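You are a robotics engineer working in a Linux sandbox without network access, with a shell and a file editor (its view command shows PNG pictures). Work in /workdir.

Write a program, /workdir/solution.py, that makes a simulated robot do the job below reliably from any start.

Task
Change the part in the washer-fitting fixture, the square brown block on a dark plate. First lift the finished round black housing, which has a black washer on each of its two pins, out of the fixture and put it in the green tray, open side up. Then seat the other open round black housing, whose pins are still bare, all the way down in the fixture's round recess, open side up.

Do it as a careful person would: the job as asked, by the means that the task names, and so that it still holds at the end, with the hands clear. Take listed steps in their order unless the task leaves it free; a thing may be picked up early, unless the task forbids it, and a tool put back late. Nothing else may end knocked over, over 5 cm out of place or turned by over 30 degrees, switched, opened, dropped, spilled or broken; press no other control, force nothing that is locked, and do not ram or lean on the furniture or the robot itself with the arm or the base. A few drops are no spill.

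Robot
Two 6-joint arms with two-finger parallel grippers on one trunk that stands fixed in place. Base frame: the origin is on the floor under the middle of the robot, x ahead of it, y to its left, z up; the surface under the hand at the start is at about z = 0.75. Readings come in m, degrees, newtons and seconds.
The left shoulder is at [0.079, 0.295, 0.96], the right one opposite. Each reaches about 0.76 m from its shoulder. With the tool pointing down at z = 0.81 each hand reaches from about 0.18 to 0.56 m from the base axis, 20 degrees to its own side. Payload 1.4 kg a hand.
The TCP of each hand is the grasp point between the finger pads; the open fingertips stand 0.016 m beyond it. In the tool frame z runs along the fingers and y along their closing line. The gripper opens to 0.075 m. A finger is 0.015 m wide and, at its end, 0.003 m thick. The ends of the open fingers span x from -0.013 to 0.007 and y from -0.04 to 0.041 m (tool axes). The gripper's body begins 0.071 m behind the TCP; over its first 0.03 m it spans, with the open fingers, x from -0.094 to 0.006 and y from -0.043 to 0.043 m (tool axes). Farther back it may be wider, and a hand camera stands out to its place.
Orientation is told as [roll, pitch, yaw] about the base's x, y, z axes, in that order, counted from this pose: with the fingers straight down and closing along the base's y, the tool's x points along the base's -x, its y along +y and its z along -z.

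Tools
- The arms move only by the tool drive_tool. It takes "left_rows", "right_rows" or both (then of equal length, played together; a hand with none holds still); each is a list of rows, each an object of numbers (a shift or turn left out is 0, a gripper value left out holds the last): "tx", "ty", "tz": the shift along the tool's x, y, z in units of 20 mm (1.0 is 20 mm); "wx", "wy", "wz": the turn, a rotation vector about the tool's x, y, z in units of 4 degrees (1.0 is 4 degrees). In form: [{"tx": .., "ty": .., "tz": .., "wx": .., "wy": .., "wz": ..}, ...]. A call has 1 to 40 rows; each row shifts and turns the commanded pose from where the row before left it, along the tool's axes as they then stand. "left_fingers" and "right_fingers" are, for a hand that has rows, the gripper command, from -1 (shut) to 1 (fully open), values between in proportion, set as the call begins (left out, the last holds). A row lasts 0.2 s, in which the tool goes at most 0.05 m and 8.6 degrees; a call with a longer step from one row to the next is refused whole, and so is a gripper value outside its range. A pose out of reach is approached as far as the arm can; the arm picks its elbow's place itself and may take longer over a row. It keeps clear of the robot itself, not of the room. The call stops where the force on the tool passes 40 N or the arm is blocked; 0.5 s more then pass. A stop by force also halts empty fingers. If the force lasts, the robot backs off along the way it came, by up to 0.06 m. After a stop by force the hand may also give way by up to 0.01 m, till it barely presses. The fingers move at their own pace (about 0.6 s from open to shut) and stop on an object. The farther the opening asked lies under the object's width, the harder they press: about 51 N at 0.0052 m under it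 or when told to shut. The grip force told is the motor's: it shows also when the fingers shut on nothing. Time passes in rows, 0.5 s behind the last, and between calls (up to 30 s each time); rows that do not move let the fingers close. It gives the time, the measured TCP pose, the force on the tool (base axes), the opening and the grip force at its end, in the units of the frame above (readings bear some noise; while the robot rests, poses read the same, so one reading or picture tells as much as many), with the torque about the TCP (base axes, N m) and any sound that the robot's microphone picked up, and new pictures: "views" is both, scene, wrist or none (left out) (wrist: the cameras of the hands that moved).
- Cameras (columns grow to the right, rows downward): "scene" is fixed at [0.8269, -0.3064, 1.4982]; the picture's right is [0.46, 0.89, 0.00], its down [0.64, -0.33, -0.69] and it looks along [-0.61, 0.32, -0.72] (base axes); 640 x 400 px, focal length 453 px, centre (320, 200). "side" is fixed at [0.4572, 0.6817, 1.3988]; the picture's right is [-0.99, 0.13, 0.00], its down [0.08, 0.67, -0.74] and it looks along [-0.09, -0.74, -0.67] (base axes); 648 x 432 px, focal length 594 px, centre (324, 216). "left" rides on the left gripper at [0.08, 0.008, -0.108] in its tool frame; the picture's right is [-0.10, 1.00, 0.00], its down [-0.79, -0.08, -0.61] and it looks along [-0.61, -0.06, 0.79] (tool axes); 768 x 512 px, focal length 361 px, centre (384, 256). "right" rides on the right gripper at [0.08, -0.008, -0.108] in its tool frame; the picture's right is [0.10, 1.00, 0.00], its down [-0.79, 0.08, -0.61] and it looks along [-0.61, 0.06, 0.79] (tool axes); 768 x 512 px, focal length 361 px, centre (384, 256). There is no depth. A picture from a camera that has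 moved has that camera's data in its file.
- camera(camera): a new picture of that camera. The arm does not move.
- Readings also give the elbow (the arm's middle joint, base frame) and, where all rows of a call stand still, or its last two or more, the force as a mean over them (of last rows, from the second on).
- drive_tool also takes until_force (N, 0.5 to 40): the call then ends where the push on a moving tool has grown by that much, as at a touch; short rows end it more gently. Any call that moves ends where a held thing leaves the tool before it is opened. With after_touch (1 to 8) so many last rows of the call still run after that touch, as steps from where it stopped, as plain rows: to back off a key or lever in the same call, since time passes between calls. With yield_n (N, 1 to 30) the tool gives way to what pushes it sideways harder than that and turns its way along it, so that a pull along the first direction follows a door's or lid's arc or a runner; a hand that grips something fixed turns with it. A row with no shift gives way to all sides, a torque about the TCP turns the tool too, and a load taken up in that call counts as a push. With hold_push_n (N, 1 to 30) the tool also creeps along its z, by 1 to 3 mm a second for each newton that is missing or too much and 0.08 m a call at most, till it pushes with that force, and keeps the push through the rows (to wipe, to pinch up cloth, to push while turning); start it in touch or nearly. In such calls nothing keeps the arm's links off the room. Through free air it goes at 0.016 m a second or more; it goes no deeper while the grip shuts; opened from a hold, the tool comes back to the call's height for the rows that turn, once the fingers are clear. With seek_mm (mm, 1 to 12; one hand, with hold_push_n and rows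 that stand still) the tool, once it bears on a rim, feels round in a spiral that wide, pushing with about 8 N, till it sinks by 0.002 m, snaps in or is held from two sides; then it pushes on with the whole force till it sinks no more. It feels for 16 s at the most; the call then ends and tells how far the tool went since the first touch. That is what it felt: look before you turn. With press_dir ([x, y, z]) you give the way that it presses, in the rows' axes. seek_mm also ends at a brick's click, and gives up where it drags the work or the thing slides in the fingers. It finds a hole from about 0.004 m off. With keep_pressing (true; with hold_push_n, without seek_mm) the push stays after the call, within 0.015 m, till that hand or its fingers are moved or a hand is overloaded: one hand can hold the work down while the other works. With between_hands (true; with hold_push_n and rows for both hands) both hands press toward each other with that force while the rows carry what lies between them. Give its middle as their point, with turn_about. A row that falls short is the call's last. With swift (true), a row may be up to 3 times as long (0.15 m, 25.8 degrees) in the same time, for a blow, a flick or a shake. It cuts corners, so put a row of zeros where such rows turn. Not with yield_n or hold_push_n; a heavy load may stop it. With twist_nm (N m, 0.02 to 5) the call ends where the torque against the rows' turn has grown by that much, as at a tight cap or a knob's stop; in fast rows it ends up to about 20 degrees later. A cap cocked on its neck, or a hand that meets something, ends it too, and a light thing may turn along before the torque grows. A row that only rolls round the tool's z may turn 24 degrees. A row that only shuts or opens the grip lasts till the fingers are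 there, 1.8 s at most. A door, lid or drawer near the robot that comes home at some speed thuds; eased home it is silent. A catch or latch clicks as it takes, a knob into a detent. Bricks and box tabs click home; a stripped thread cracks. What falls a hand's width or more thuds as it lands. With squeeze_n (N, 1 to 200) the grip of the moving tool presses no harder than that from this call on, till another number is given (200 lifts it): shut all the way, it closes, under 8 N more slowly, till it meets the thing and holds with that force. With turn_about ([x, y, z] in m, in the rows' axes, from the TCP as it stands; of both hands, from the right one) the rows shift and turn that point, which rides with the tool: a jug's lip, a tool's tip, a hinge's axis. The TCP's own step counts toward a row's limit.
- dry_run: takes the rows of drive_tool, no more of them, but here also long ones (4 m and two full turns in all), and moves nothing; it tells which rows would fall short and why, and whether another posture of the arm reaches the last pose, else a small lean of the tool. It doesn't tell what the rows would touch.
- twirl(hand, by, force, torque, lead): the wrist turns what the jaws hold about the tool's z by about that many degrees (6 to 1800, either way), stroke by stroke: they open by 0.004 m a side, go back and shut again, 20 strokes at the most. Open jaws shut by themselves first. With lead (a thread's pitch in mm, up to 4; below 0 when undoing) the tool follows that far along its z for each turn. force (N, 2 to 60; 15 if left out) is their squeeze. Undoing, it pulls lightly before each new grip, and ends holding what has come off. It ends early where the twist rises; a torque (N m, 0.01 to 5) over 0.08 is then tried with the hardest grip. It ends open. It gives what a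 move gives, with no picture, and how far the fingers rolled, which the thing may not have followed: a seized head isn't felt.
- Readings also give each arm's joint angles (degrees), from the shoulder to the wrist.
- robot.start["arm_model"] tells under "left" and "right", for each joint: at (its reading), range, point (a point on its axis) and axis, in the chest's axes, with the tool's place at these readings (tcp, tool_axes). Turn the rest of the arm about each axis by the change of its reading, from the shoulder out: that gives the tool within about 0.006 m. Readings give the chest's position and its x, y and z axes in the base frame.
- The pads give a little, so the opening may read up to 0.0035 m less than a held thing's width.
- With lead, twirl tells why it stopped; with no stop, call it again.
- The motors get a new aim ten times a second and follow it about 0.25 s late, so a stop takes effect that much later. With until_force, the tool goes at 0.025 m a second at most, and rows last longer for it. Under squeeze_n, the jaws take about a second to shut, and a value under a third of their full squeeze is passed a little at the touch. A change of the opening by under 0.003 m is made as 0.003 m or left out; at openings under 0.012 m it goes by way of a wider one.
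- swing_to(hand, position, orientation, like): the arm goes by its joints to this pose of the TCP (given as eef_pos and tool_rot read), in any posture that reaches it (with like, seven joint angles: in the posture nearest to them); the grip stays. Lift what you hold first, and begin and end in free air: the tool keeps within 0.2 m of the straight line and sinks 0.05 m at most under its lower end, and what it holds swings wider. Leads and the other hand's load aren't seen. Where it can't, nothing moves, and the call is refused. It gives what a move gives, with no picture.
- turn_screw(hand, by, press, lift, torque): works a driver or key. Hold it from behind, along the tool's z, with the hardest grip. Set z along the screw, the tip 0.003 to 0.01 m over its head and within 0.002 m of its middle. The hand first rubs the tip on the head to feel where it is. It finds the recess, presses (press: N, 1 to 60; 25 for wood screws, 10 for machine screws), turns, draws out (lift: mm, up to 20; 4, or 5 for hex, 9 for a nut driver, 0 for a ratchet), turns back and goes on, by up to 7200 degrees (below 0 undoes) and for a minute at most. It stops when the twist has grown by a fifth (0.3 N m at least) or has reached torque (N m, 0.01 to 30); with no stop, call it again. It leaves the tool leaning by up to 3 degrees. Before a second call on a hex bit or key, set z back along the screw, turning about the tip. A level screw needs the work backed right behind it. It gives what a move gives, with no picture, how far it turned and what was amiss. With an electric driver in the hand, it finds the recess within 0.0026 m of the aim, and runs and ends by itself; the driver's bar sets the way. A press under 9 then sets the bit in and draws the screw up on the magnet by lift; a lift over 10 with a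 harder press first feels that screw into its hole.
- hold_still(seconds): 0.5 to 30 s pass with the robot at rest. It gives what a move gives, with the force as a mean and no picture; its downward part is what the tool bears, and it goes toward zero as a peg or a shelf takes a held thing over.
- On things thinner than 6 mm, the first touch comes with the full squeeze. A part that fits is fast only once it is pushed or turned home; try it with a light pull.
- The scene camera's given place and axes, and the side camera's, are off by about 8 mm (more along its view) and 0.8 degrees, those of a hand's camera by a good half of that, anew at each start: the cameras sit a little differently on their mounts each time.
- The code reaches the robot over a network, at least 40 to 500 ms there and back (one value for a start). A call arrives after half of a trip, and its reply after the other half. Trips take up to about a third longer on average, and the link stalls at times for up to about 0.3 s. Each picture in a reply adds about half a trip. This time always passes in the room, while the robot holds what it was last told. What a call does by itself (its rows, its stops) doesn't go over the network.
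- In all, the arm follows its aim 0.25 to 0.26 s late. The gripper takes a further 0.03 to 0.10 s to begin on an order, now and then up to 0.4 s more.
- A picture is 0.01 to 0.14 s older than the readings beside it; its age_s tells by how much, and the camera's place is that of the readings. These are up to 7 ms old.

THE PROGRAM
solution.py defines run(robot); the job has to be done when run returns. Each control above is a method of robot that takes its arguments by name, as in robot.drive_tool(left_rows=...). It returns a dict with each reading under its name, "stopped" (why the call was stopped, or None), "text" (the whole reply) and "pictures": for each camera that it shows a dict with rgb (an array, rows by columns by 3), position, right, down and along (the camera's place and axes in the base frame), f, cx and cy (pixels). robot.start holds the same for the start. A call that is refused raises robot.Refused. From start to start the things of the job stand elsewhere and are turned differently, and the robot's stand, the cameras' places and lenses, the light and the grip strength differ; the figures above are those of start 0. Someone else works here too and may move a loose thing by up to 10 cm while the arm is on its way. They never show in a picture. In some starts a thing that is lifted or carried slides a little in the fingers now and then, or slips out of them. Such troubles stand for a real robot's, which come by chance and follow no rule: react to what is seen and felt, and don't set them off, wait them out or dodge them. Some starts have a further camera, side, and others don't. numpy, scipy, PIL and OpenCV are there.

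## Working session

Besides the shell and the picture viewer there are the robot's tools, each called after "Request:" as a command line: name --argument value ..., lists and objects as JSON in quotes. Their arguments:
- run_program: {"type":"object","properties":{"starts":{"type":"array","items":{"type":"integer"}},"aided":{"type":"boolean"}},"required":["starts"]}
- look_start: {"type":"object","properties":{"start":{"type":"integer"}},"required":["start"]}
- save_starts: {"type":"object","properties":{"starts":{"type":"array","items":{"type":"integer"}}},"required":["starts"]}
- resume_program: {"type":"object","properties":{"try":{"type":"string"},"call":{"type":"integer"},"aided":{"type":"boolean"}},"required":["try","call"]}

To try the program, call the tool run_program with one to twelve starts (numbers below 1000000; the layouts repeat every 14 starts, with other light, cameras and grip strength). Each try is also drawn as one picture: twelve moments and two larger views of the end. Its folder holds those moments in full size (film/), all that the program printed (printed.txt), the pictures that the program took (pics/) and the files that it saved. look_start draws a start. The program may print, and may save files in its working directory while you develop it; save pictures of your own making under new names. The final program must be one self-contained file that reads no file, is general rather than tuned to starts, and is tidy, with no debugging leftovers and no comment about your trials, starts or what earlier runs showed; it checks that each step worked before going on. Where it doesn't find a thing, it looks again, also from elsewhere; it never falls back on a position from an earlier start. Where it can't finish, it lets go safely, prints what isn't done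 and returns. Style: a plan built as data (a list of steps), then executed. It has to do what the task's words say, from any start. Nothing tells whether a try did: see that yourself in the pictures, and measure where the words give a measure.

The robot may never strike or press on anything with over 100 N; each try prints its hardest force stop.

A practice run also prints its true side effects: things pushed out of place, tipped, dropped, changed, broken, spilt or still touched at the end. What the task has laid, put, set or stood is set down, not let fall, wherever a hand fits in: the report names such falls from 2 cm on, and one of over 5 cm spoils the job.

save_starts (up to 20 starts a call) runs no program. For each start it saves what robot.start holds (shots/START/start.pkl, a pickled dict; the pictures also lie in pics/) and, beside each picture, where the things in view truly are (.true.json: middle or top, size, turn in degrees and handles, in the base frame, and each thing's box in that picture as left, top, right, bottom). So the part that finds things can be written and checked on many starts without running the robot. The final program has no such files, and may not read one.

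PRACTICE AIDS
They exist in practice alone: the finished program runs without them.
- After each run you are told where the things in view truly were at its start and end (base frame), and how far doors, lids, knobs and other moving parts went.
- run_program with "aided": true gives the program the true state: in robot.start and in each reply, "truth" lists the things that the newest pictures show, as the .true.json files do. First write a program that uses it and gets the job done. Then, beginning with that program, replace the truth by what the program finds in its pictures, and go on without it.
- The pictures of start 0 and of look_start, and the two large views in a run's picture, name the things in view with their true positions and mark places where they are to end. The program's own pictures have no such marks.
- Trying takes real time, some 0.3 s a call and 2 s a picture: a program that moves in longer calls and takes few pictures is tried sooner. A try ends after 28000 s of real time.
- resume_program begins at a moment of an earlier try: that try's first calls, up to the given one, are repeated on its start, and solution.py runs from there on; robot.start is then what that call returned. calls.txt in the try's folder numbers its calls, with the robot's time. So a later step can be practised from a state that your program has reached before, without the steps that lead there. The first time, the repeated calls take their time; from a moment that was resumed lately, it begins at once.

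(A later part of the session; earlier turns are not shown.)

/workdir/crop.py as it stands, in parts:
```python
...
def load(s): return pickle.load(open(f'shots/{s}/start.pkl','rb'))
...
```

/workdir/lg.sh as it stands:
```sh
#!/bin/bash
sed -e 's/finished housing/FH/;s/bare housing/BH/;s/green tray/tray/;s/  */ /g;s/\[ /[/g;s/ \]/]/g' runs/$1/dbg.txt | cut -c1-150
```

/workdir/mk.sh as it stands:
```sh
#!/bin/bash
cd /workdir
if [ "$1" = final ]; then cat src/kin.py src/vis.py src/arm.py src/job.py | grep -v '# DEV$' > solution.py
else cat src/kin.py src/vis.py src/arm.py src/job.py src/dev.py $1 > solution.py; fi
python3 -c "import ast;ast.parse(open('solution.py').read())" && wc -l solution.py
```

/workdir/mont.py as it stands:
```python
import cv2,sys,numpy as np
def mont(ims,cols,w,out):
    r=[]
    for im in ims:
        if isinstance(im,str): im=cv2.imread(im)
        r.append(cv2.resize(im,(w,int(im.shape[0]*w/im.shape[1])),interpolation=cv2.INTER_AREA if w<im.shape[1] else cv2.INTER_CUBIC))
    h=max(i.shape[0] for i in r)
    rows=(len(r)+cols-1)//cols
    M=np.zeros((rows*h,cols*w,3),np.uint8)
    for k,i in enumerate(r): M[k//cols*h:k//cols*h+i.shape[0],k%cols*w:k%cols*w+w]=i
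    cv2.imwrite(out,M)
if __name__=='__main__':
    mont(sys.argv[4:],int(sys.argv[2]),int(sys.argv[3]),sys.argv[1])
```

View /workdir/runs/019_start1015/film.png

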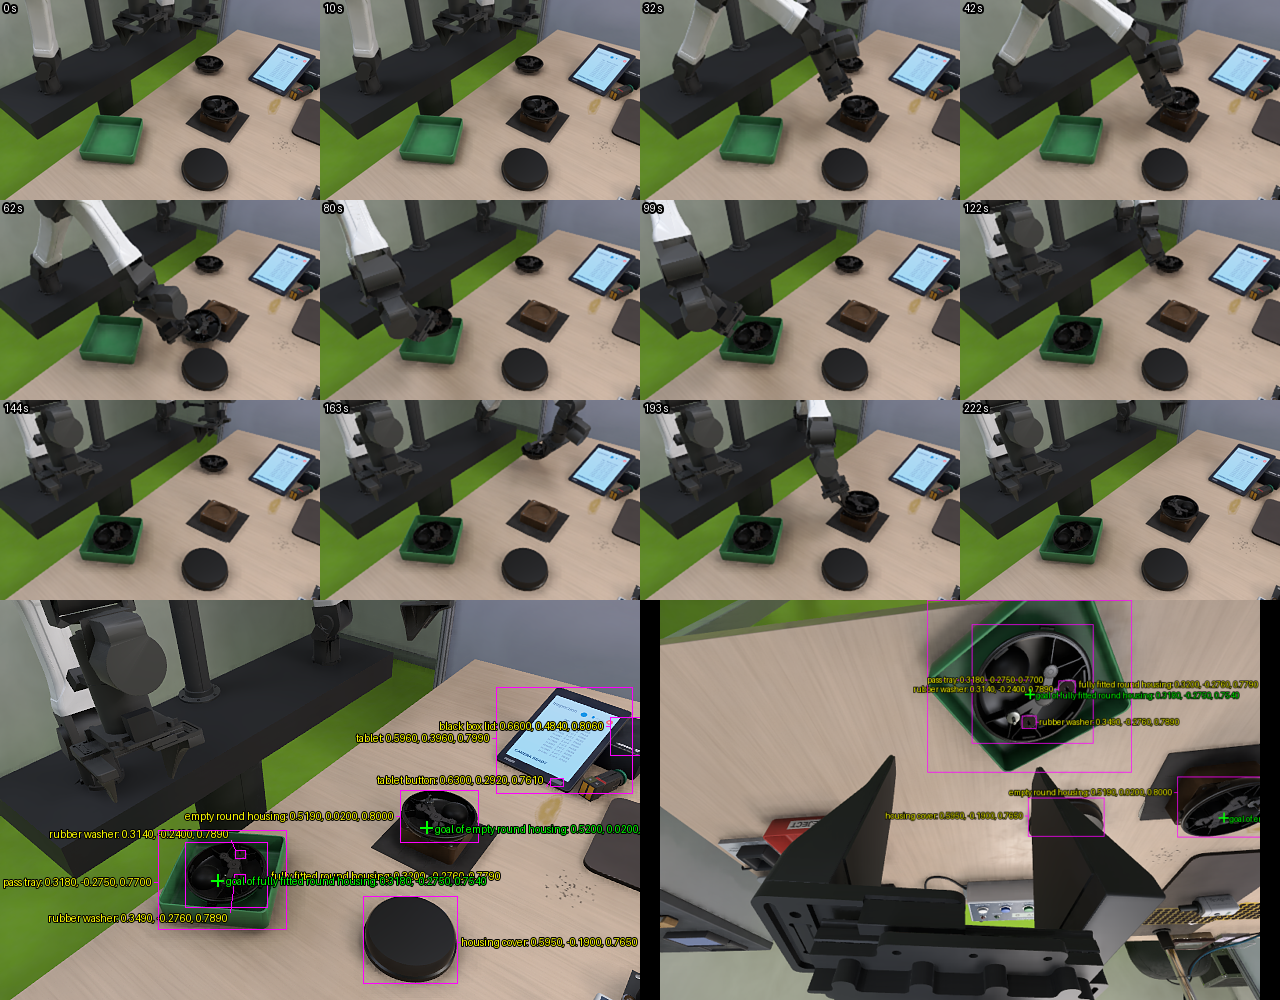

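Request:
run_program --starts '[52010,61714,70003,84004,98005,112006,126007,140008,154009,168011,182012,196013]'

```text
start 52010: the program ran to its end; ended at 118 s after 66 calls; force stops 0; side effects: none; picture: runs/020_start52010/film.png
truly, at the start (base frame, m): fully fitted round housing middle [0.52, 0.069, 0.8], turned -90.0 degrees; pass tray top [0.347, -0.189, 0.754], turned 41.0 degrees; empty round housing middle [0.329, 0.255, 0.775], turned 21.0 degrees; brown nest top [0.52, 0.07, 0.775], turned -90.0 degrees; pass tray middle [0.347, -0.189, 0.77], turned 41.0 degrees; rubber washer middle [0.541, 0.049, 0.81], turned -90.0 degrees; rubber washer middle [0.541, 0.099, 0.81], turned -90.0 degrees; brown nest fixture middle [0.523, 0.066, 0.769], turned -90.0 degrees; housing cover middle [0.595, -0.14, 0.765], turned -90.0 degrees
truly, at the end (base frame, m): fully fitted round housing middle [0.349, -0.189, 0.779], turned -40.0 degrees; pass tray top [0.347, -0.189, 0.754], turned 40.0 degrees; empty round housing middle [0.52, 0.069, 0.8], turned 41.0 degrees; brown nest top [0.52, 0.07, 0.775], turned -90.0 degrees; rubber washer middle [0.378, -0.186, 0.789], turned -40.0 degrees; rubber washer middle [0.339, -0.154, 0.789], turned -40.0 degrees; pass tray middle [0.347, -0.189, 0.77], turned 40.0 degrees; tablet middle [0.596, 0.446, 0.799], turned -9.0 degrees; housing cover middle [0.595, -0.14, 0.765], turned -90.0 degrees; tablet button middle [0.63, 0.342, 0.761], slid to -0.0 (shut 0.0, open 0.001); brown nest fixture middle [0.523, 0.066, 0.769], turned -90.0 degrees
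truly, parts that move: tablet button slides from 0 (shut) to 1 (open) mm: -0 at the start, -0 to -0 on the way, -0 at the end; green button slides from 0 (shut) to 3 (open) mm: -0 at the start, -0 to -0 on the way, -0 at the end; black box lid turns from 0 (shut) to 170 (open) degrees: -0 at the start, -0 to -0 on the way, -0 at the end
The part is changed.

start 61714: the program ran to its end; ended at 114 s after 62 calls; force stops 0; side effects: none; picture: runs/020_start61714/film.png
truly, at the start (base frame, m): fully fitted round housing middle [0.52, -0.031, 0.8], turned -90.0 degrees; pass tray top [0.395, -0.389, 0.754], turned 96.0 degrees; empty round housing middle [0.317, 0.182, 0.775], turned -90.0 degrees; brown nest top [0.52, -0.03, 0.775], turned -90.0 degrees; rubber washer middle [0.541, -0.051, 0.81], turned -90.0 degrees; rubber washer middle [0.541, -0.001, 0.81], turned -90.0 degrees; brown nest fixture middle [0.523, -0.034, 0.769], turned -90.0 degrees; pass tray middle [0.395, -0.389, 0.77], turned 96.0 degrees; housing cover middle [0.595, -0.24, 0.765], turned -90.0 degrees
truly, at the end (base frame, m): fully fitted round housing middle [0.397, -0.39, 0.779], turned -76.0 degrees; pass tray top [0.395, -0.389, 0.754], turned 96.0 degrees; empty round housing middle [0.52, -0.031, 0.8], turned -173.0 degrees; brown nest top [0.52, -0.03, 0.775], turned -90.0 degrees; rubber washer middle [0.409, -0.356, 0.789], turned -76.0 degrees; rubber washer middle [0.422, -0.405, 0.789], turned -76.0 degrees; pass tray middle [0.395, -0.389, 0.77], turned 96.0 degrees; tablet middle [0.596, 0.346, 0.799], turned -9.0 degrees; housing cover middle [0.595, -0.24, 0.765], turned -90.0 degrees; brown nest fixture middle [0.522, -0.034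, 0.769], turned -90.0 degrees
truly, parts that move: tablet button slides from 0 (shut) to 1 (open) mm: -0 at the start, -0 to -0 on the way, -0 at the end; black box lid turns from 0 (shut) to 170 (open) degrees: -0 at the start, -0 to -0 on the way, -0 at the end; console power switch turns from 0 (shut) to 50 (open) degrees: 50 at the start, 50 to 50 on the way, 50 at the end; inspect button slides from 0 (shut) to 3 (open) mm: -0 at the start, -0 to -0 on the way, -0 at the end; green button slides from 0 (shut) to 3 (open) mm: -0 at the start, -0 to -0 on the way, -0 at the end
The part is changed.

start 70003: the program ran to its end; ended at 123 s after 69 calls; force stops 0; side effects: none; picture: runs/020_start70003/film.png
truly, at the start (base frame, m): fully fitted round housing middle [0.52, -0.031, 0.8], turned -90.0 degrees; pass tray top [0.356, -0.247, 0.754], turned 75.0 degrees; empty round housing middle [0.354, 0.228, 0.775], turned 88.0 degrees; brown nest top [0.52, -0.03, 0.775], turned -90.0 degrees; pass tray middle [0.356, -0.247, 0.77], turned 75.0 degrees; rubber washer middle [0.541, -0.001, 0.81], turned -90.0 degrees; rubber washer middle [0.541, -0.051, 0.81], turned -90.0 degrees; brown nest fixture middle [0.523, -0.034, 0.769], turned -90.0 degrees; housing cover middle [0.595, -0.24, 0.765], turned -90.0 degrees; tablet button middle [0.63, 0.242, 0.761], slid to -0.0 (shut 0.0, open 0.001); tablet middle [0.596, 0.346, 0.799], turned -9.0 degrees
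truly, at the end (base frame, m): fully fitted round housing middle [0.358, -0.246, 0.779], turned -23.0 degrees; pass tray top [0.356, -0.247, 0.754], turned 75.0 degrees; empty round housing middle [0.521, -0.031, 0.8], turned 164.0 degrees; brown nest top [0.521, -0.03, 0.775], turned -90.0 degrees; rubber washer middle [0.339, -0.215, 0.789], turned -23.0 degrees; rubber washer middle [0.385, -0.235, 0.789], turned -23.0 degrees; pass tray middle [0.356, -0.247, 0.77], turned 75.0 degrees; tablet middle [0.596, 0.346, 0.799], turned -9.0 degrees; housing cover middle [0.595, -0.24, 0.765], turned -90.0 degrees; tablet button middle [0.63, 0.242, 0.761], slid to -0.0 (shut 0.0, open 0.001)
truly, parts that move: tablet button slides from 0 (shut) to 1 (open) mm: -0 at the start, -0 to -0 on the way, -0 at the end; black box lid turns from 0 (shut) to 170 (open) degrees: -0 at the start, -0 to -0 on the way, -0 at the end; console power switch turns from 0 (shut) to 50 (open) degrees: 50 at the start, 50 to 50 on the way, 50 at the end; inspect button slides from 0 (shut) to 3 (open) mm: -0 at the start, -0 to -0 on the way, -0 at the end; green button slides from 0 (shut) to 3 (open) mm: -0 at the start, -0 to -0 on the way, -0 at the end
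Trying to seat the bare housing in the fixture: the bare housing is no longer where it was.
The part is changed.

start 84004: the program ran to its end; ended at 128 s after 68 calls; force stops 0; side effects: none; picture: runs/020_start84004/film.png
truly, at the start (base frame, m): fully fitted round housing middle [0.52, 0.019, 0.8], turned -90.0 degrees; pass tray top [0.325, -0.268, 0.754], turned 36.0 degrees; empty round housing middle [0.348, 0.244, 0.775], turned 122.0 degrees; brown nest top [0.52, 0.02, 0.775], turned -90.0 degrees; pass tray middle [0.325, -0.268, 0.77], turned 36.0 degrees; rubber washer middle [0.541, -0.001, 0.81], turned -90.0 degrees; rubber washer middle [0.541, 0.049, 0.81], turned -90.0 degrees; brown nest fixture middle [0.523, 0.016, 0.769], turned -90.0 degrees; housing cover middle [0.595, -0.19, 0.765], turned -90.0 degrees; tablet button middle [0.63, 0.292, 0.761], slid to -0.0 (shut 0.0, open 0.001); tablet middle [0.596, 0.396, 0.799], turned -9.0 degrees
truly, at the end (base frame, m): fully fitted round housing middle [0.327, -0.27, 0.779], turned -52.0 degrees; pass tray top [0.325, -0.268, 0.754], turned 36.0 degrees; empty round housing middle [0.52, 0.019, 0.8], turned 173.0 degrees; brown nest top [0.52, 0.02, 0.775], turned -90.0 degrees; rubber washer middle [0.356, -0.273, 0.789], turned -52.0 degrees; rubber washer middle [0.324, -0.234, 0.789], turned -52.0 degrees; pass tray middle [0.325, -0.268, 0.77], turned 36.0 degrees; tablet middle [0.596, 0.396, 0.799], turned -9.0 degrees; housing cover middle [0.595, -0.19, 0.765], turned -90.0 degrees; tablet button middle [0.63, 0.292, 0.761], slid to -0.0 (shut 0.0, open 0.001); black box lid middle [0.66, 0.484, 0.806], turned to -0.0 degrees (shut 0.0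, open 170.0)
truly, parts that move: tablet button slides from 0 (shut) to 1 (open) mm: -0 at the start, -0 to -0 on the way, -0 at the end; black box lid turns from 0 (shut) to 170 (open) degrees: -0 at the start, -0 to -0 on the way, -0 at the end; console power switch turns from 0 (shut) to 50 (open) degrees: 50 at the start, 50 to 50 on the way, 50 at the end; inspect button slides from 0 (shut) to 3 (open) mm: -0 at the start, -0 to -0 on the way, -0 at the end; green button slides from 0 (shut) to 3 (open) mm: -0 at the start, -0 to -0 on the way, -0 at the end
The part is changed.

start 98005: the program ran to its end; ended at 134 s after 69 calls; force stops 0; side effects: none; picture: runs/020_start98005/film.png
truly, at the start (base frame, m): fully fitted round housing middle [0.52, -0.031, 0.8], turned -90.0 degrees; pass tray top [0.332, -0.168, 0.754], turned 10.0 degrees; empty round housing middle [0.341, 0.212, 0.775], turned 52.0 degrees; brown nest top [0.52, -0.03, 0.775], turned -90.0 degrees; pass tray middle [0.332, -0.168, 0.77], turned 10.0 degrees; rubber washer middle [0.541, -0.001, 0.81], turned -90.0 degrees; tablet middle [0.596, 0.346, 0.799], turned -9.0 degrees; rubber washer middle [0.541, -0.051, 0.81], turned -90.0 degrees; brown nest fixture middle [0.523, -0.034, 0.769], turned -90.0 degrees; tablet button middle [0.63, 0.242, 0.761], slid to -0.0 (shut 0.0, open 0.001); housing cover middle [0.595, -0.24, 0.765], turned -90.0 degrees; green push-button switch middle [0.701, 0.276, 0.767], turned -23.0 degrees; black box lid middle [0.66, 0.434, 0.806], turned to -0.0 degrees (shut 0.0, open 170.0); green button middle [0.72, 0.32, 0.766], slid to -0.0 (shut 0.0, open 0.003); black accessory box middle [0.66, 0.433, 0.777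], turned -99.0 degrees
truly, at the end (base frame, m): fully fitted round housing middle [0.332, -0.168, 0.779], turned 3.0 degrees; pass tray top [0.332, -0.168, 0.754], turned 10.0 degrees; empty round housing middle [0.519, -0.031, 0.8], turned 154.0 degrees; brown nest top [0.52, -0.03, 0.775], turned -90.0 degrees; rubber washer middle [0.301, -0.149, 0.789], turned 3.0 degrees; rubber washer middle [0.351, -0.146, 0.789], turned 3.0 degrees; pass tray middle [0.332, -0.168, 0.77], turned 10.0 degrees; tablet middle [0.596, 0.346, 0.799], turned -9.0 degrees; housing cover middle [0.595, -0.24, 0.765], turned -90.0 degrees; black box lid middle [0.66, 0.434, 0.806], turned to -0.0 degrees (shut 0.0, open 170.0); brown nest fixture middle [0.523, -0.034, 0.769], turned -90.0 degrees
truly, parts that move: tablet button slides from 0 (shut) to 1 (open) mm: -0 at the start, -0 to -0 on the way, -0 at the end; black box lid turns from 0 (shut) to 170 (open) degrees: -0 at the start, -0 to -0 on the way, -0 at the end; green button slides from 0 (shut) to 3 (open) mm: -0 at the start, -0 to -0 on the way, -0 at the end; console power switch turns from 0 (shut) to 50 (open) degrees: 50 at the start, 50 to 50 on the way, 50 at the end; inspect button slides from 0 (shut) to 3 (open) mm: -0 at the start, -0 to -0 on the way, -0 at the end
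The part is changed.

start 112006: the program ran to its end; ended at 145 s after 91 calls; force stops 0; side effects: none; picture: runs/020_start112006/film.png
truly, at the start (base frame, m): fully fitted round housing middle [0.52, 0.019, 0.8], turned -90.0 degrees; pass tray top [0.364, -0.289, 0.754], turned -112.0 degrees; empty round housing middle [0.356, 0.314, 0.775], turned 0.0 degrees; brown nest top [0.52, 0.02, 0.775], turned -90.0 degrees; rubber washer middle [0.541, 0.049, 0.81], turned -90.0 degrees; pass tray middle [0.364, -0.289, 0.77], turned -112.0 degrees; rubber washer middle [0.541, -0.001, 0.81], turned -90.0 degrees; brown nest fixture middle [0.523, 0.016, 0.769], turned -90.0 degrees; housing cover middle [0.595, -0.19, 0.765], turned -90.0 degrees; tablet button middle [0.63, 0.292, 0.761], slid to -0.0 (shut 0.0, open 0.001); tablet middle [0.596, 0.396, 0.799], turned -9.0 degrees
truly, at the end (base frame, m): fully fitted round housing middle [0.364, -0.286, 0.779], turned -24.0 degrees; pass tray top [0.364, -0.289, 0.754], turned -112.0 degrees; empty round housing middle [0.521, 0.019, 0.8], turned 36.0 degrees; brown nest top [0.52, 0.02, 0.775], turned -90.0 degrees; rubber washer middle [0.346, -0.255, 0.789], turned -24.0 degrees; rubber washer middle [0.392, -0.276, 0.789], turned -24.0 degrees; pass tray middle [0.364, -0.289, 0.77], turned -112.0 degrees; tablet middle [0.596, 0.396, 0.799], turned -9.0 degrees; housing cover middle [0.595, -0.19, 0.765], turned -90.0 degrees; tablet button middle [0.63, 0.292, 0.761], slid to -0.0 (shut 0.0, open 0.001); black box lid middle [0.66, 0.484, 0.806], turned to -0.0 degrees (shut 0.0, open 170.0); black accessory box middle [0.66, 0.483, 0.777], turned -99.0 degrees
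truly, parts that move: tablet button slides from 0 (shut) to 1 (open) mm: -0 at the start, -0 to -0 on the way, -0 at the end; black box lid turns from 0 (shut) to 170 (open) degrees: -0 at the start, -0 to -0 on the way, -0 at the end; inspect button slides from 0 (shut) to 3 (open) mm: -0 at the start, -0 to -0 on the way, -0 at the end; green button slides from 0 (shut) to 3 (open) mm: -0 at the start, -0 to -0 on the way, -0 at the end; console power switch turns from 0 (shut) to 50 (open) degrees: 50 at the start, 50 to 50 on the way, 50 at the end
The part is changed.

start 126007: the program ran to its end; ended at 181 s after 90 calls; force stops 0; side effects: none; picture: runs/020_start126007/film.png
truly, at the start (base frame, m): fully fitted round housing middle [0.52, 0.019, 0.8], turned -90.0 degrees; pass tray top [0.318, -0.275, 0.754], turned -148.0 degrees; empty round housing middle [0.326, 0.286, 0.775], turned -88.0 degrees; brown nest top [0.52, 0.02, 0.775], turned -90.0 degrees; rubber washer middle [0.541, 0.049, 0.81], turned -90.0 degrees; pass tray middle [0.318, -0.275, 0.77], turned -148.0 degrees; rubber washer middle [0.541, -0.001, 0.81], turned -90.0 degrees; brown nest fixture middle [0.523, 0.016, 0.769], turned -90.0 degrees; housing cover middle [0.595, -0.19, 0.765], turned -90.0 degrees; tablet button middle [0.63, 0.292, 0.761], slid to -0.0 (shut 0.0, open 0.001); tablet middle [0.596, 0.396, 0.799], turned -9.0 degrees
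truly, at the end (base frame, m): fully fitted round housing middle [0.32, -0.274, 0.779], turned -52.0 degrees; pass tray top [0.318, -0.275, 0.754], turned -148.0 degrees; empty round housing middle [0.52, 0.019, 0.8], turned -56.0 degrees; brown nest top [0.52, 0.02, 0.775], turned -90.0 degrees; rubber washer middle [0.349, -0.277, 0.789], turned -52.0 degrees; rubber washer middle [0.318, -0.237, 0.789], turned -52.0 degrees; pass tray middle [0.318, -0.275, 0.77], turned -148.0 degrees; tablet middle [0.596, 0.396, 0.799], turned -9.0 degrees; housing cover middle [0.595, -0.19, 0.765], turned -90.0 degrees; tablet button middle [0.63, 0.292, 0.761], slid to -0.0 (shut 0.0, open 0.001); black box lid middle [0.66, 0.484, 0.806], turned to -0.0 degrees (shut 0.0, open 170.0)
truly, parts that move: tablet button slides from 0 (shut) to 1 (open) mm: -0 at the start, -0 to -0 on the way, -0 at the end; black box lid turns from 0 (shut) to 170 (open) degrees: -0 at the start, -0 to -0 on the way, -0 at the end; console power switch turns from 0 (shut) to 50 (open) degrees: 50 at the start, 50 to 50 on the way, 50 at the end; inspect button slides from 0 (shut) to 3 (open) mm: -0 at the start, -0 to -0 on the way, -0 at the end; green button slides from 0 (shut) to 3 (open) mm: -0 at the start, -0 to -0 on the way, -0 at the end
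Trying to seat the bare housing in the fixture: the bare housing has slid to the fingertips.
The part is changed.

start 140008: the program ran to its end; ended at 119 s after 70 calls; force stops 0; side effects: none; picture: runs/020_start140008/film.png
truly, at the start (base frame, m): fully fitted round housing middle [0.52, -0.031, 0.8], turned -90.0 degrees; pass tray top [0.334, -0.331, 0.754], turned 99.0 degrees; empty round housing middle [0.345, 0.208, 0.775], turned -155.0 degrees; brown nest top [0.52, -0.03, 0.775], turned -90.0 degrees; pass tray middle [0.334, -0.331, 0.77], turned 99.0 degrees; rubber washer middle [0.541, -0.051, 0.81], turned -90.0 degrees; rubber washer middle [0.541, -0.001, 0.81], turned -90.0 degrees; brown nest fixture middle [0.523, -0.034, 0.769], turned -90.0 degrees; housing cover middle [0.595, -0.24, 0.765], turned -90.0 degrees
truly, at the end (base frame, m): fully fitted round housing middle [0.333, -0.333, 0.779], turned -8.0 degrees; pass tray top [0.334, -0.331, 0.754], turned 99.0 degrees; empty round housing middle [0.521, -0.031, 0.8], turned 129.0 degrees; brown nest top [0.52, -0.03, 0.775], turned -90.0 degrees; rubber washer middle [0.306, -0.309, 0.789], turned -8.0 degrees; rubber washer middle [0.357, -0.315, 0.789], turned -8.0 degrees; pass tray middle [0.334, -0.331, 0.77], turned 99.0 degrees; tablet middle [0.596, 0.346, 0.799], turned -9.0 degrees; housing cover middle [0.595, -0.24, 0.765], turned -90.0 degrees; brown nest fixture middle [0.523, -0.033, 0.769], turned -90.0 degrees; tablet button middle [0.63, 0.242, 0.761], slid to -0.0 (shut 0.0, open 0.001); black box lid middle [0.66, 0.434, 0.806], turned to -0.0 degrees (shut 0.0, open 170.0)
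truly, parts that move: tablet button slides from 0 (shut) to 1 (open) mm: -0 at the start, -0 to -0 on the way, -0 at the end; black box lid turns from 0 (shut) to 170 (open) degrees: -0 at the start, -0 to -0 on the way, -0 at the end; console power switch turns from 0 (shut) to 50 (open) degrees: 50 at the start, 50 to 50 on the way, 50 at the end; green button slides from 0 (shut) to 3 (open) mm: -0 at the start, -0 to -0 on the way, -0 at the end
The part is changed.

start 154009: the program ran to its end; ended at 176 s after 93 calls; force stops 0; side effects: none; picture: runs/020_start154009/film.png
truly, at the start (base frame, m): fully fitted round housing middle [0.57, 0.019, 0.8], turned -90.0 degrees; pass tray top [0.418, -0.224, 0.754], turned 155.0 degrees; empty round housing middle [0.437, 0.261, 0.775], turned -120.0 degrees; brown nest top [0.57, 0.02, 0.775], turned -90.0 degrees; pass tray middle [0.418, -0.224, 0.77], turned 155.0 degrees; rubber washer middle [0.591, 0.049, 0.81], turned -90.0 degrees; rubber washer middle [0.591, -0.001, 0.81], turned -90.0 degrees; brown nest fixture middle [0.573, 0.016, 0.769], turned -90.0 degrees; housing cover middle [0.645, -0.19, 0.765], turned -90.0 degrees
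truly, at the end (base frame, m): fully fitted round housing middle [0.421, -0.225, 0.779], turned -30.0 degrees; pass tray top [0.418, -0.224, 0.754], turned 155.0 degrees; empty round housing middle [0.571, 0.019, 0.8], turned -174.0 degrees; brown nest top [0.57, 0.02, 0.775], turned -90.0 degrees; rubber washer middle [0.406, -0.192, 0.789], turned -30.0 degrees; rubber washer middle [0.449, -0.217, 0.789], turned -30.0 degrees; pass tray middle [0.418, -0.224, 0.77], turned 155.0 degrees; tablet middle [0.646, 0.396, 0.799], turned -9.0 degrees; housing cover middle [0.645, -0.19, 0.765], turned -90.0 degrees; tablet button middle [0.68, 0.292, 0.761], slid to -0.0 (shut 0.0, open 0.001)
truly, parts that move: tablet button slides from 0 (shut) to 1 (open) mm: -0 at the start, -0 to -0 on the way, -0 at the end; console power switch turns from 0 (shut) to 50 (open) degrees: 50 at the start, 50 to 50 on the way, 50 at the end; green button slides from 0 (shut) to 3 (open) mm: -0 at the start, -0 to -0 on the way, -0 at the end; black box lid turns from 0 (shut) to 170 (open) degrees: -0 at the start, -0 to -0 on the way, -0 at the end
The part is changed.

start 168011: the program ran to its end; ended at 143 s after 74 calls; force stops 0; side effects: none; picture: runs/020_start168011/film.png
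truly, at the start (base frame, m): fully fitted round housing middle [0.52, -0.031, 0.8], turned -90.0 degrees; pass tray top [0.308, -0.293, 0.754], turned 101.0 degrees; empty round housing middle [0.353, 0.184, 0.775], turned 117.0 degrees; brown nest top [0.52, -0.03, 0.775], turned -90.0 degrees; pass tray middle [0.308, -0.293, 0.77], turned 101.0 degrees; rubber washer middle [0.541, -0.001, 0.81], turned -90.0 degrees; rubber washer middle [0.541, -0.051, 0.81], turned -90.0 degrees; brown nest fixture middle [0.523, -0.034, 0.769], turned -90.0 degrees; housing cover middle [0.595, -0.24, 0.765], turned -90.0 degrees; tablet button middle [0.63, 0.242, 0.761], slid to -0.0 (shut 0.0, open 0.001); tablet middle [0.596, 0.346, 0.799], turned -9.0 degrees
truly, at the end (base frame, m): fully fitted round housing middle [0.307, -0.292, 0.779], turned -9.0 degrees; pass tray top [0.308, -0.293, 0.754], turned 101.0 degrees; empty round housing middle [0.521, -0.03, 0.8], turned 165.0 degrees; brown nest top [0.52, -0.03, 0.775], turned -90.0 degrees; rubber washer middle [0.281, -0.267, 0.789], turned -9.0 degrees; rubber washer middle [0.331, -0.275, 0.789], turned -9.0 degrees; pass tray middle [0.308, -0.293, 0.77], turned 101.0 degrees; tablet middle [0.596, 0.346, 0.799], turned -9.0 degrees; housing cover middle [0.595, -0.24, 0.765], turned -90.0 degrees; tablet button middle [0.63, 0.242, 0.761], slid to -0.0 (shut 0.0, open 0.001); black box lid middle [0.66, 0.434, 0.806], turned to -0.0 degrees (shut 0.0, open 170.0); black accessory box middle [0.66, 0.433, 0.777], turned -99.0 degrees
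truly, parts that move: tablet button slides from 0 (shut) to 1 (open) mm: -0 at the start, -0 to -0 on the way, -0 at the end; black box lid turns from 0 (shut) to 170 (open) degrees: -0 at the start, -0 to -0 on the way, -0 at the end; console power switch turns from 0 (shut) to 50 (open) degrees: 50 at the start, 50 to 50 on the way, 50 at the end; inspect button slides from 0 (shut) to 3 (open) mm: -0 at the start, -0 to -0 on the way, -0 at the end; green button slides from 0 (shut) to 3 (open) mm: -0 at the start, -0 to -0 on the way, -0 at the end
The part is changed.

start 182012: the program ran to its end; ended at 151 s after 84 calls; force stops 0; side effects: none; picture: runs/020_start182012/film.png
truly, at the start (base frame, m): fully fitted round housing middle [0.52, 0.069, 0.8], turned -90.0 degrees; pass tray top [0.363, -0.175, 0.754], turned 156.0 degrees; empty round housing middle [0.377, 0.255, 0.775], turned 106.0 degrees; brown nest top [0.52, 0.07, 0.775], turned -90.0 degrees; pass tray middle [0.363, -0.175, 0.77], turned 156.0 degrees; rubber washer middle [0.541, 0.099, 0.81], turned -90.0 degrees; rubber washer middle [0.541, 0.049, 0.81], turned -90.0 degrees; brown nest fixture middle [0.523, 0.066, 0.769], turned -90.0 degrees; housing cover middle [0.595, -0.14, 0.765], turned -90.0 degrees; tablet button middle [0.63, 0.342, 0.761], slid to -0.0 (shut 0.0, open 0.001); tablet middle [0.596, 0.446, 0.799], turned -9.0 degrees; green push-button switch middle [0.701, 0.376, 0.767], turned -23.0 degrees
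truly, at the end (base frame, m): fully fitted round housing middle [0.363, -0.174, 0.779], turned -18.0 degrees; pass tray top [0.363, -0.175, 0.754], turned 156.0 degrees; empty round housing middle [0.519, 0.07, 0.8], turned 94.0 degrees; brown nest top [0.52, 0.07, 0.775], turned -90.0 degrees; rubber washer middle [0.341, -0.145, 0.789], turned -18.0 degrees; rubber washer middle [0.39, -0.161, 0.789], turned -18.0 degrees; pass tray middle [0.363, -0.175, 0.77], turned 156.0 degrees; tablet middle [0.596, 0.446, 0.799], turned -9.0 degrees; brown nest fixture middle [0.522, 0.066, 0.769], turned -90.0 degrees; housing cover middle [0.595, -0.14, 0.765], turned -90.0 degrees; black box lid middle [0.66, 0.534, 0.806], turned to -0.0 degrees (shut 0.0, open 170.0)
truly, parts that move: tablet button slides from 0 (shut) to 1 (open) mm: -0 at the start, -0 to -0 on the way, -0 at the end; console power switch turns from 0 (shut) to 50 (open) degrees: 50 at the start, 50 to 50 on the way, 50 at the end; inspect button slides from 0 (shut) to 3 (open) mm: -0 at the start, -0 to -0 on the way, -0 at the end; green button slides from 0 (shut) to 3 (open) mm: -0 at the start, -0 to -0 on the way, -0 at the end; black box lid turns from 0 (shut) to 170 (open) degrees: -0 at the start, -0 to -0 on the way, -0 at the end
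Trying to seat the bare housing in the fixture: the bare housing is no longer where it was.
The part is changed.

start 196013: the program ran to its end; ended at 127 s after 62 calls; force stops 0; side effects: none; picture: runs/020_start196013/film.png
truly, at the start (base frame, m): fully fitted round housing middle [0.52, 0.019, 0.8], turned -90.0 degrees; pass tray top [0.302, -0.15, 0.754], turned -177.0 degrees; empty round housing middle [0.331, 0.273, 0.775], turned 8.0 degrees; brown nest top [0.52, 0.02, 0.775], turned -90.0 degrees; pass tray middle [0.302, -0.15, 0.77], turned -177.0 degrees; rubber washer middle [0.541, 0.049, 0.81], turned -90.0 degrees; rubber washer middle [0.541, -0.001, 0.81], turned -90.0 degrees; brown nest fixture middle [0.523, 0.016, 0.769], turned -90.0 degrees; tablet button middle [0.63, 0.292, 0.761], slid to -0.0 (shut 0.0, open 0.001); housing cover middle [0.595, -0.19, 0.765], turned -90.0 degrees; tablet middle [0.596, 0.396, 0.799], turned -9.0 degrees
truly, at the end (base frame, m): fully fitted round housing middle [0.303, -0.149, 0.779], turned 5.0 degrees; pass tray top [0.302, -0.15, 0.754], turned -177.0 degrees; empty round housing middle [0.521, 0.019, 0.8], turned 43.0 degrees; brown nest top [0.52, 0.02, 0.775], turned -90.0 degrees; rubber washer middle [0.271, -0.131, 0.789], turned 5.0 degrees; rubber washer middle [0.322, -0.126, 0.789], turned 5.0 degrees; pass tray middle [0.302, -0.15, 0.77], turned -177.0 degrees; tablet middle [0.596, 0.396, 0.799], turned -9.0 degrees; housing cover middle [0.595, -0.19, 0.765], turned -90.0 degrees; tablet button middle [0.63, 0.292, 0.761], slid to -0.0 (shut 0.0, open 0.001); black box lid middle [0.66, 0.484, 0.806], turned to -0.0 degrees (shut 0.0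, open 170.0)
truly, parts that move: tablet button slides from 0 (shut) to 1 (open) mm: -0 at the start, -0 to -0 on the way, -0 at the end; black box lid turns from 0 (shut) to 170 (open) degrees: -0 at the start, -0 to -0 on the way, -0 at the end; console power switch turns from 0 (shut) to 50 (open) degrees: 50 at the start, 50 to 50 on the way, 50 at the end; inspect button slides from 0 (shut) to 3 (open) mm: -0 at the start, -0 to -0 on the way, -0 at the end; green button slides from 0 (shut) to 3 (open) mm: -0 at the start, -0 to -0 on the way, -0 at the end
The part is changed.
```

```bash
cd /workdir && cat src/kin.py src/vis.py src/arm.py src/job.py | grep -v '# DEV$' | cmp - solution.py && echo "solution.py is the clean build"; ls runs/020_start154009 runs/020_start154009/pics | head -14; tail -42 runs/020_start154009/calls.txt | cut -c1-130 | head -12
python3 - <<'E'
import json,glob
for d in sorted(glob.glob('runs/019_*')+glob.glob('runs/020_*')):
    z=[]
    for f in sorted(glob.glob(d+'/pics/*left*.json')):
        j=json.load(open(f)); p=j.get('position')
        if p: z.append(round(p[2]*1000))
    print(d[5:],z[-22:])
E
```

```text
solution.py is the clean build
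runs/020_start154009:
calls.txt
film
film.png
pics
printed.txt
solution.py

runs/020_start154009/pics:
000_left.json
000_left.png
000_right.json
000_right.png
000_scene.json
52 123.4 s drive_tool
53 124.3 s drive_tool
54 124.5 s camera
55 126.5 s drive_tool
56 127.4 s drive_tool
57 128.4 s drive_tool
58 128.6 s camera
59 131.1 s drive_tool
60 131.3 s camera
61 133.6 s drive_tool
62 133.8 s camera
63 135.9 s drive_tool
019_start1011 [1076, 970, 989, 925, 890, 865, 927, 921, 906, 890, 968]
019_start1012 [1133, 990, 988, 939, 903, 874, 939, 939, 920, 921, 922, 904, 970]
019_start1013 [1076, 971, 990, 912, 991, 959, 914, 886, 953, 950, 927, 929, 928, 912, 970]
019_start1014 [1076, 968, 989, 936, 896, 870, 935, 986, 922, 892, 865, 925, 934, 913, 917, 914, 918, 900, 985]
019_start1015 [1076, 968, 991, 959, 925, 898, 990, 919, 882, 858, 925, 918, 898, 900, 890, 919, 903, 898, 897, 883, 970]
019_start1016 [1078, 971, 996, 923, 997, 995, 906, 871, 847, 911, 911, 889, 884, 879, 882, 882, 909, 887, 873, 974]
019_start1017 [1076, 971, 988, 958, 920, 892, 958, 958, 935, 935, 937, 934, 920, 970]
019_start1018 [1121, 988, 990, 938, 904, 874, 938, 937, 915, 918, 918, 909, 907, 908, 910, 939, 915, 916, 917, 899, 990]
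019_start1019 [1097, 971, 991, 926, 990, 926, 884, 857, 922, 919, 896, 881, 969]
019_start1020 [1075, 989, 983, 923, 883, 857, 920, 916, 900, 900, 894, 894, 880, 988]
019_start1021 [1110, 970, 990, 947, 914, 884, 949, 947, 927, 930, 912, 970]
019_start1023 [1076, 972, 991, 930, 893, 865, 931, 926, 902, 903, 904, 904, 886, 970]
020_start112006 [1076, 969, 987, 935, 898, 869, 934, 936, 917, 920, 912, 910, 913, 914, 940, 919, 919, 918, 919, 901, 988]
020_start126007 [1118, 970, 992, 959, 924, 897, 961, 991, 896, 857, 834, 898, 897, 879, 884, 877, 866, 970]
020_start140008 [1133, 972, 997, 923, 889, 864, 926, 934, 915, 916, 917, 901, 975]
020_start154009 [1076, 970, 988, 957, 921, 893, 959, 962, 939, 942, 934, 932, 933, 934, 964, 940, 939, 938, 942, 925, 968]
020_start168011 [1077, 971, 991, 926, 884, 856, 922, 917, 895, 896, 897, 899, 880, 969]
020_start182012 [1076, 989, 985, 921, 989, 909, 872, 844, 911, 909, 882, 884, 882, 868, 978]
020_start196013 [1076, 970, 988, 937, 899, 870, 935, 938, 919, 904, 970]
020_start52010 [1132, 988, 1014, 960, 926, 898, 963, 956, 944, 944, 927, 973]
020_start61714 [1076, 971, 991, 945, 907, 882, 947, 942, 922, 909, 969]
020_start70003 [1076, 972, 990, 927, 990, 926, 893, 864, 930, 924, 907, 891, 968]
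020_start84004 [1099, 970, 989, 938, 903, 874, 939, 940, 918, 922, 904, 968]
020_start98005 [1076, 970, 990, 913, 872, 846, 912, 906, 888, 890, 891, 875, 969]
```

```bash
cd /workdir && python3 - <<'E'
import json,glob,cv2,numpy as np
from mont import mont
d='runs/019_start1023'; ims=[]
for f in sorted(glob.glob(d+'/pics/*.json')):
    if 'left' in f: continue
    j=json.load(open(f)); print(f.split('/')[-1][:-5],np.round(np.array(j['position'])*1000).astype(int),end='; ')
    if 'right' in f: ims.append(f)
out=[]
for f in ims[5:21]:
    im=cv2.resize(cv2.imread(f[:-5]+'.png'),(390,260)); cv2.putText(im,f.split('/')[-1][:3],(4,16),0,0.55,(255,0,255),2); out.append(im)
while len(out)%4: out.append(out[0]*0)
cv2.imwrite('v/a.png',np.vstack([np.hstack(out[i:i+4]) for i in range(0,len(out),4)]))
E
```

```text
000_right [ 192  -50 1108]; 000_scene [ 910  -65 1621]; 000_side [ 914 -791 1631]; 001_scene [ 910  -65 1621]; 002_scene [ 910  -65 1621]; 003_scene [ 910  -65 1621]; 007_right [ 334 -236  983]; 010_right [419 -51 938]; 012_right [406  74 954]; 016_right [408  78 922]; 018_right [421  82 894]; 023_right [422  82 938]; 026_right [ 376 -333  918]; 028_right [ 386 -345  894]; 031_right [ 386 -347  872]; 033_right [ 384 -348  867]; 036_right [ 383 -347  866]; 038_right [ 382 -345  865]; 042_right [ 384 -346  910]; 044_right [ 392 -325  891]; 047_right [ 395 -316  895]; 049_right [ 394 -318  866]; 052_right [ 396 -319  852]; 059_right [ 330 -231  976]; 
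```

View /workdir/v/a.png

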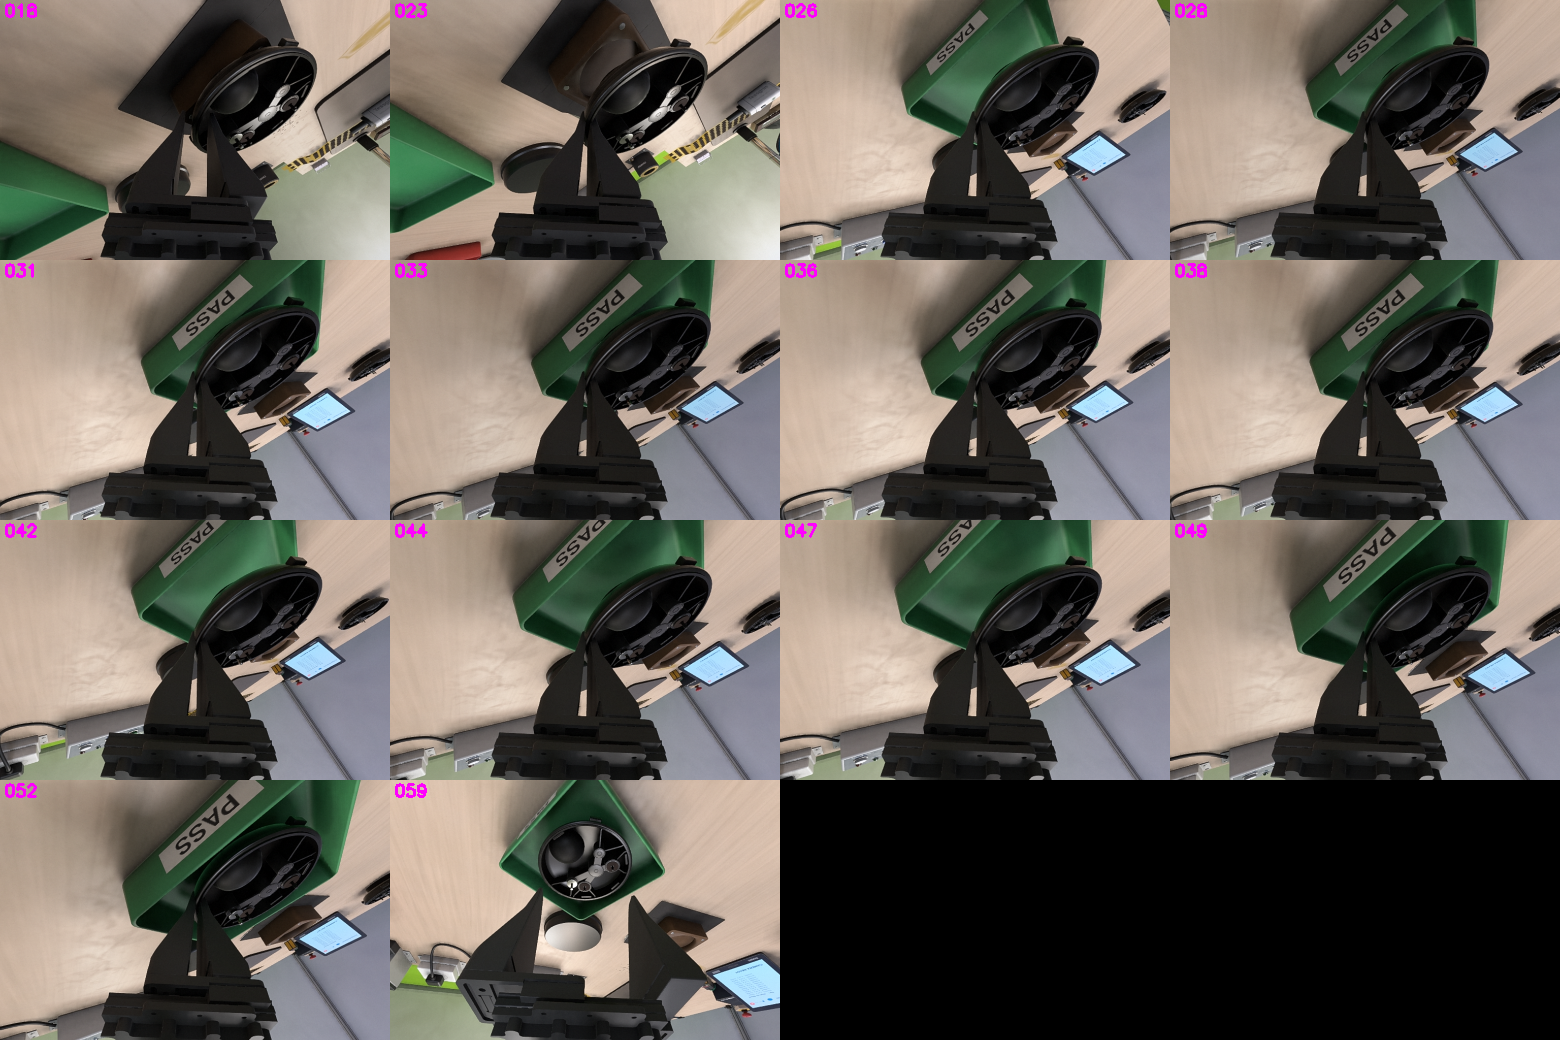

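```bash
cd /workdir && cp solution.py /tmp/final_24of24.py && cp solution.py src/final_24of24.txt && ./mk.sh
```

```text
1068 solution.py
```

Request:
run_program --starts '[1023]'

```text
start 1023: the program ran to its end; ended at 119 s after 70 calls; force stops 0; side effects: none; picture: runs/021_start1023/film.png
truly, at the start (base frame, m): fully fitted round housing middle [0.57, 0.069, 0.8], turned -90.0 degrees; pass tray top [0.462, -0.191, 0.754], turned -25.0 degrees; empty round housing middle [0.426, 0.338, 0.775], turned -73.0 degrees; brown nest top [0.57, 0.07, 0.775], turned -90.0 degrees; rubber washer middle [0.591, 0.099, 0.81], turned -90.0 degrees; rubber washer middle [0.591, 0.049, 0.81], turned -90.0 degrees; brown nest fixture middle [0.573, 0.066, 0.769], turned -90.0 degrees; pass tray middle [0.462, -0.191, 0.77], turned -25.0 degrees; tablet button middle [0.68, 0.342, 0.761], slid to -0.0 (shut 0.0, open 0.001); tablet middle [0.646, 0.446, 0.799], turned -9.0 degrees; housing cover middle [0.645, -0.14, 0.765], turned -90.0 degrees
truly, at the end (base frame, m): fully fitted round housing middle [0.461, -0.19, 0.779], turned -23.0 degrees; pass tray top [0.462, -0.191, 0.754], turned -25.0 degrees; empty round housing middle [0.57, 0.068, 0.8], turned -105.0 degrees; brown nest top [0.57, 0.07, 0.775], turned -90.0 degrees; rubber washer middle [0.442, -0.159, 0.789], turned -23.0 degrees; pass tray middle [0.462, -0.191, 0.77], turned -25.0 degrees; rubber washer middle [0.489, -0.179, 0.789], turned -23.0 degrees; tablet middle [0.646, 0.446, 0.799], turned -9.0 degrees; housing cover middle [0.645, -0.14, 0.765], turned -90.0 degrees
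truly, parts that move: tablet button slides from 0 (shut) to 1 (open) mm: -0 at the start, -0 to -0 on the way, -0 at the end; console power switch turns from 0 (shut) to 50 (open) degrees: 50 at the start, 50 to 50 on the way, 50 at the end; reset button slides from 0 (shut) to 3 (open) mm: -0 at the start, -0 to -0 on the way, -0 at the end; clear button slides from 0 (shut) to 3 (open) mm: -0 at the start, -0 to -0 on the way, -0 at the end; green button slides from 0 (shut) to 3 (open) mm: -0 at the start, -0 to -0 on the way, -0 at the end; black box lid turns from 0 (shut) to 170 (open) degrees: -0 at the start, -0 to -0 on the way, -0 at the end
The part is changed.
```

```bash
cd /workdir && ./mk.sh final && ./lg.sh 021_start1023 | grep "tray\|learn\|^--\| r t" | head -48 | cut -c1-110
```

```text
1014 solution.py
-- find
-- find
find tray 0.94 [458.4 -197.8 750.] tilt 2.1
-- find
-- measure_holder
 #5 r t 19.5 [423.7 -207.6 892.8] [-0.1, -9.8, 14.3] F [4.4, 1.1, 1.5] w 0.0749 0.1 
see tray 0.73 [17.5 15.4 1.1] tilt 8.0 REL [100.5 250.4 -1.8] 8.3 
 learn [0.6 -18.5 -7.2] chi 9.2 [-0. -0.9 0.1 8.6 1. -0.] [1.4 -0.3 -0.1]
 #7 r t 24.5 [515.5 28.4 903.6] [1.1, -38.0, 35.5] F [-8.8, -6.6, -1.4] w 0.0749 0.0 
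 learn [1.3 5.8 6.8] chi 36.7 [-0. 0.2 -0.8 6.4 0.6 0.6] [1.5 2.7 2.8]
-- choose_grip
-- reach
 #9 r t 29.0 [508.6 35. 881.2] [28.2, -11.3, -51.0] F [6.8, 3.6, 0.7] w 0.0205 0.1 
 learn [2.4 2.5 2.3] chi 10.7 [0. 1. -1.4 5.8 0.7 0.9] [1.6 1.5 1.4]
 #11 r t 31.3 [510.8 38.7 852.] [29.2, -11.2, -51.0] F [1.1, 0.4, 2.3] w 0.0205 0.1 
 #13 r t 33.5 [523.3 43.5 821.8] [29.0, -11.1, -51.6] F [-5.2, -2.9, 1.4] w 0.0205 0.1 
-- take
 #15 r t 35.6 [523.5 43.6 822.] [29.0, -11.1, -51.6] F [-3.6, -1.8, 0.7] w 0.0036 53.0 
-- lift
 #16 r t 37.4 [519.4 40.7 852.3] [27.2, -11.0, -51.2] F [-1.4, 0.7, -3.2] w 0.0036 53.2 
 #17 r t 38.5 [524.3 42.4 867.] [29.2, -11.2, -51.8] F [9.7, 6.7, -1.5] w 0.0036 52.9 
 #18 r t 39.3 [522.7 43.6 863.] [29.1, -11.2, -51.6] F [2.3, 0.9, 1.0] w 0.0036 53.0 
-- carry
 #20 r t 44.3 [459.3 -257.9 845.6] [22.8, -16.0, 17.8] F [1.8, -0.3, -2.4] w 0.0032 53.0 
-- lower
see tray 0.82 [17.9 8.4 1.7] tilt 1.2 REL [-20.1 -10.3 59.] 1.3 
 #22 r t 46.9 [478.4 -249.1 830.7] [22.0, -14.7, 17.4] F [-1.9, -0.8, -0.5] w 0.0032 53.2 
see tray 0.68 [0.2 2.5 1.6] tilt 1.6 REL [-3.1 -5.3 41.6] 1.5 
 #24 r t 48.7 [477.9 -247.3 828.5] [22.6, -15.1, 16.8] F [7.0, -0.4, -1.5] w 0.0032 52.7 
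 #25 r t 49.5 [479. -245.4 830.8] [22.9, -15.7, 16.7] F [7.9, -0.8, -1.9] w 0.0032 52.6 
see tray 0.64 [0.8 -0.1 2.3] tilt 1.5 REL [-2.1 -0.5 41.4] 0.2 
 #27 r t 52.8 [479.4 -244.2 801.4] [23.2, -15.7, 16.9] F [-6.1, 1.0, 0.4] w 0.0032 53.3 
see tray 0.66 [-0.3 0.4 1.8] tilt 1.5 REL [-0.9 0.8 12.7] 0.2 
 #29 r t 55.0 [479.8 -245.7 790.5] [23.1, -15.8, 17.1] F [-1.1, 0.1, 1.4] w 0.0032 53.5 
see tray 0.74 [0.3 -0.6 0.5] tilt 2.1 REL [-0.9 0. 2.8] 0.7 
-- let_go
 #31 r t 57.1 [479.7 -246.5 791.] [23.0, -15.8, 17.0] F [3.1, 1.2, -0.5] w 0.0032 52.7 
 #32 r t 58.7 [479.5 -246.6 791.] [23.0, -15.8, 17.0] F [-0.4, 0.0, -0.2] w 0.0173 0.0 
 #33 r t 60.5 [476.9 -264. 819.1] [23.0, -15.4, 17.0] F [0.6, 0.8, -2.4] w 0.0173 0.1 
 #34 r t 62.2 [475.4 -264.9 879.7] [23.0, -15.4, 17.0] F [0.1, 0.1, -1.7] w 0.0173 0.1 
 #35 r t 63.8 [424.4 -193.6 894.6] [0.6, -15.3, 17.1] F [4.6, 0.2, 0.2] w 0.0749 0.0 
see tray 0.76 [3. -0.6 -0.3] tilt 2.3 REL [-3.2 0.5 4.3] 0.0 
-- measure_holder
 #37 r t 67.7 [294.5 -342.2 969.] [0.5, -15.4, -9.3] F [3.6, -0.5, 1.4] w 0.0749 0.0 
 learn [-1.5 8.2 7.2] chi 2.2 [0. 0. -0.2 -1.5 4.1 -0.2] [0.5 0.3 0.1]
 learn [0.1 -0.5 -1.8] chi 1.3 [-0. 0. -0.2 -1.3 3.7 -0.5] [-0. -0.2 -0.7]
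-- choose_grip
-- reach
```

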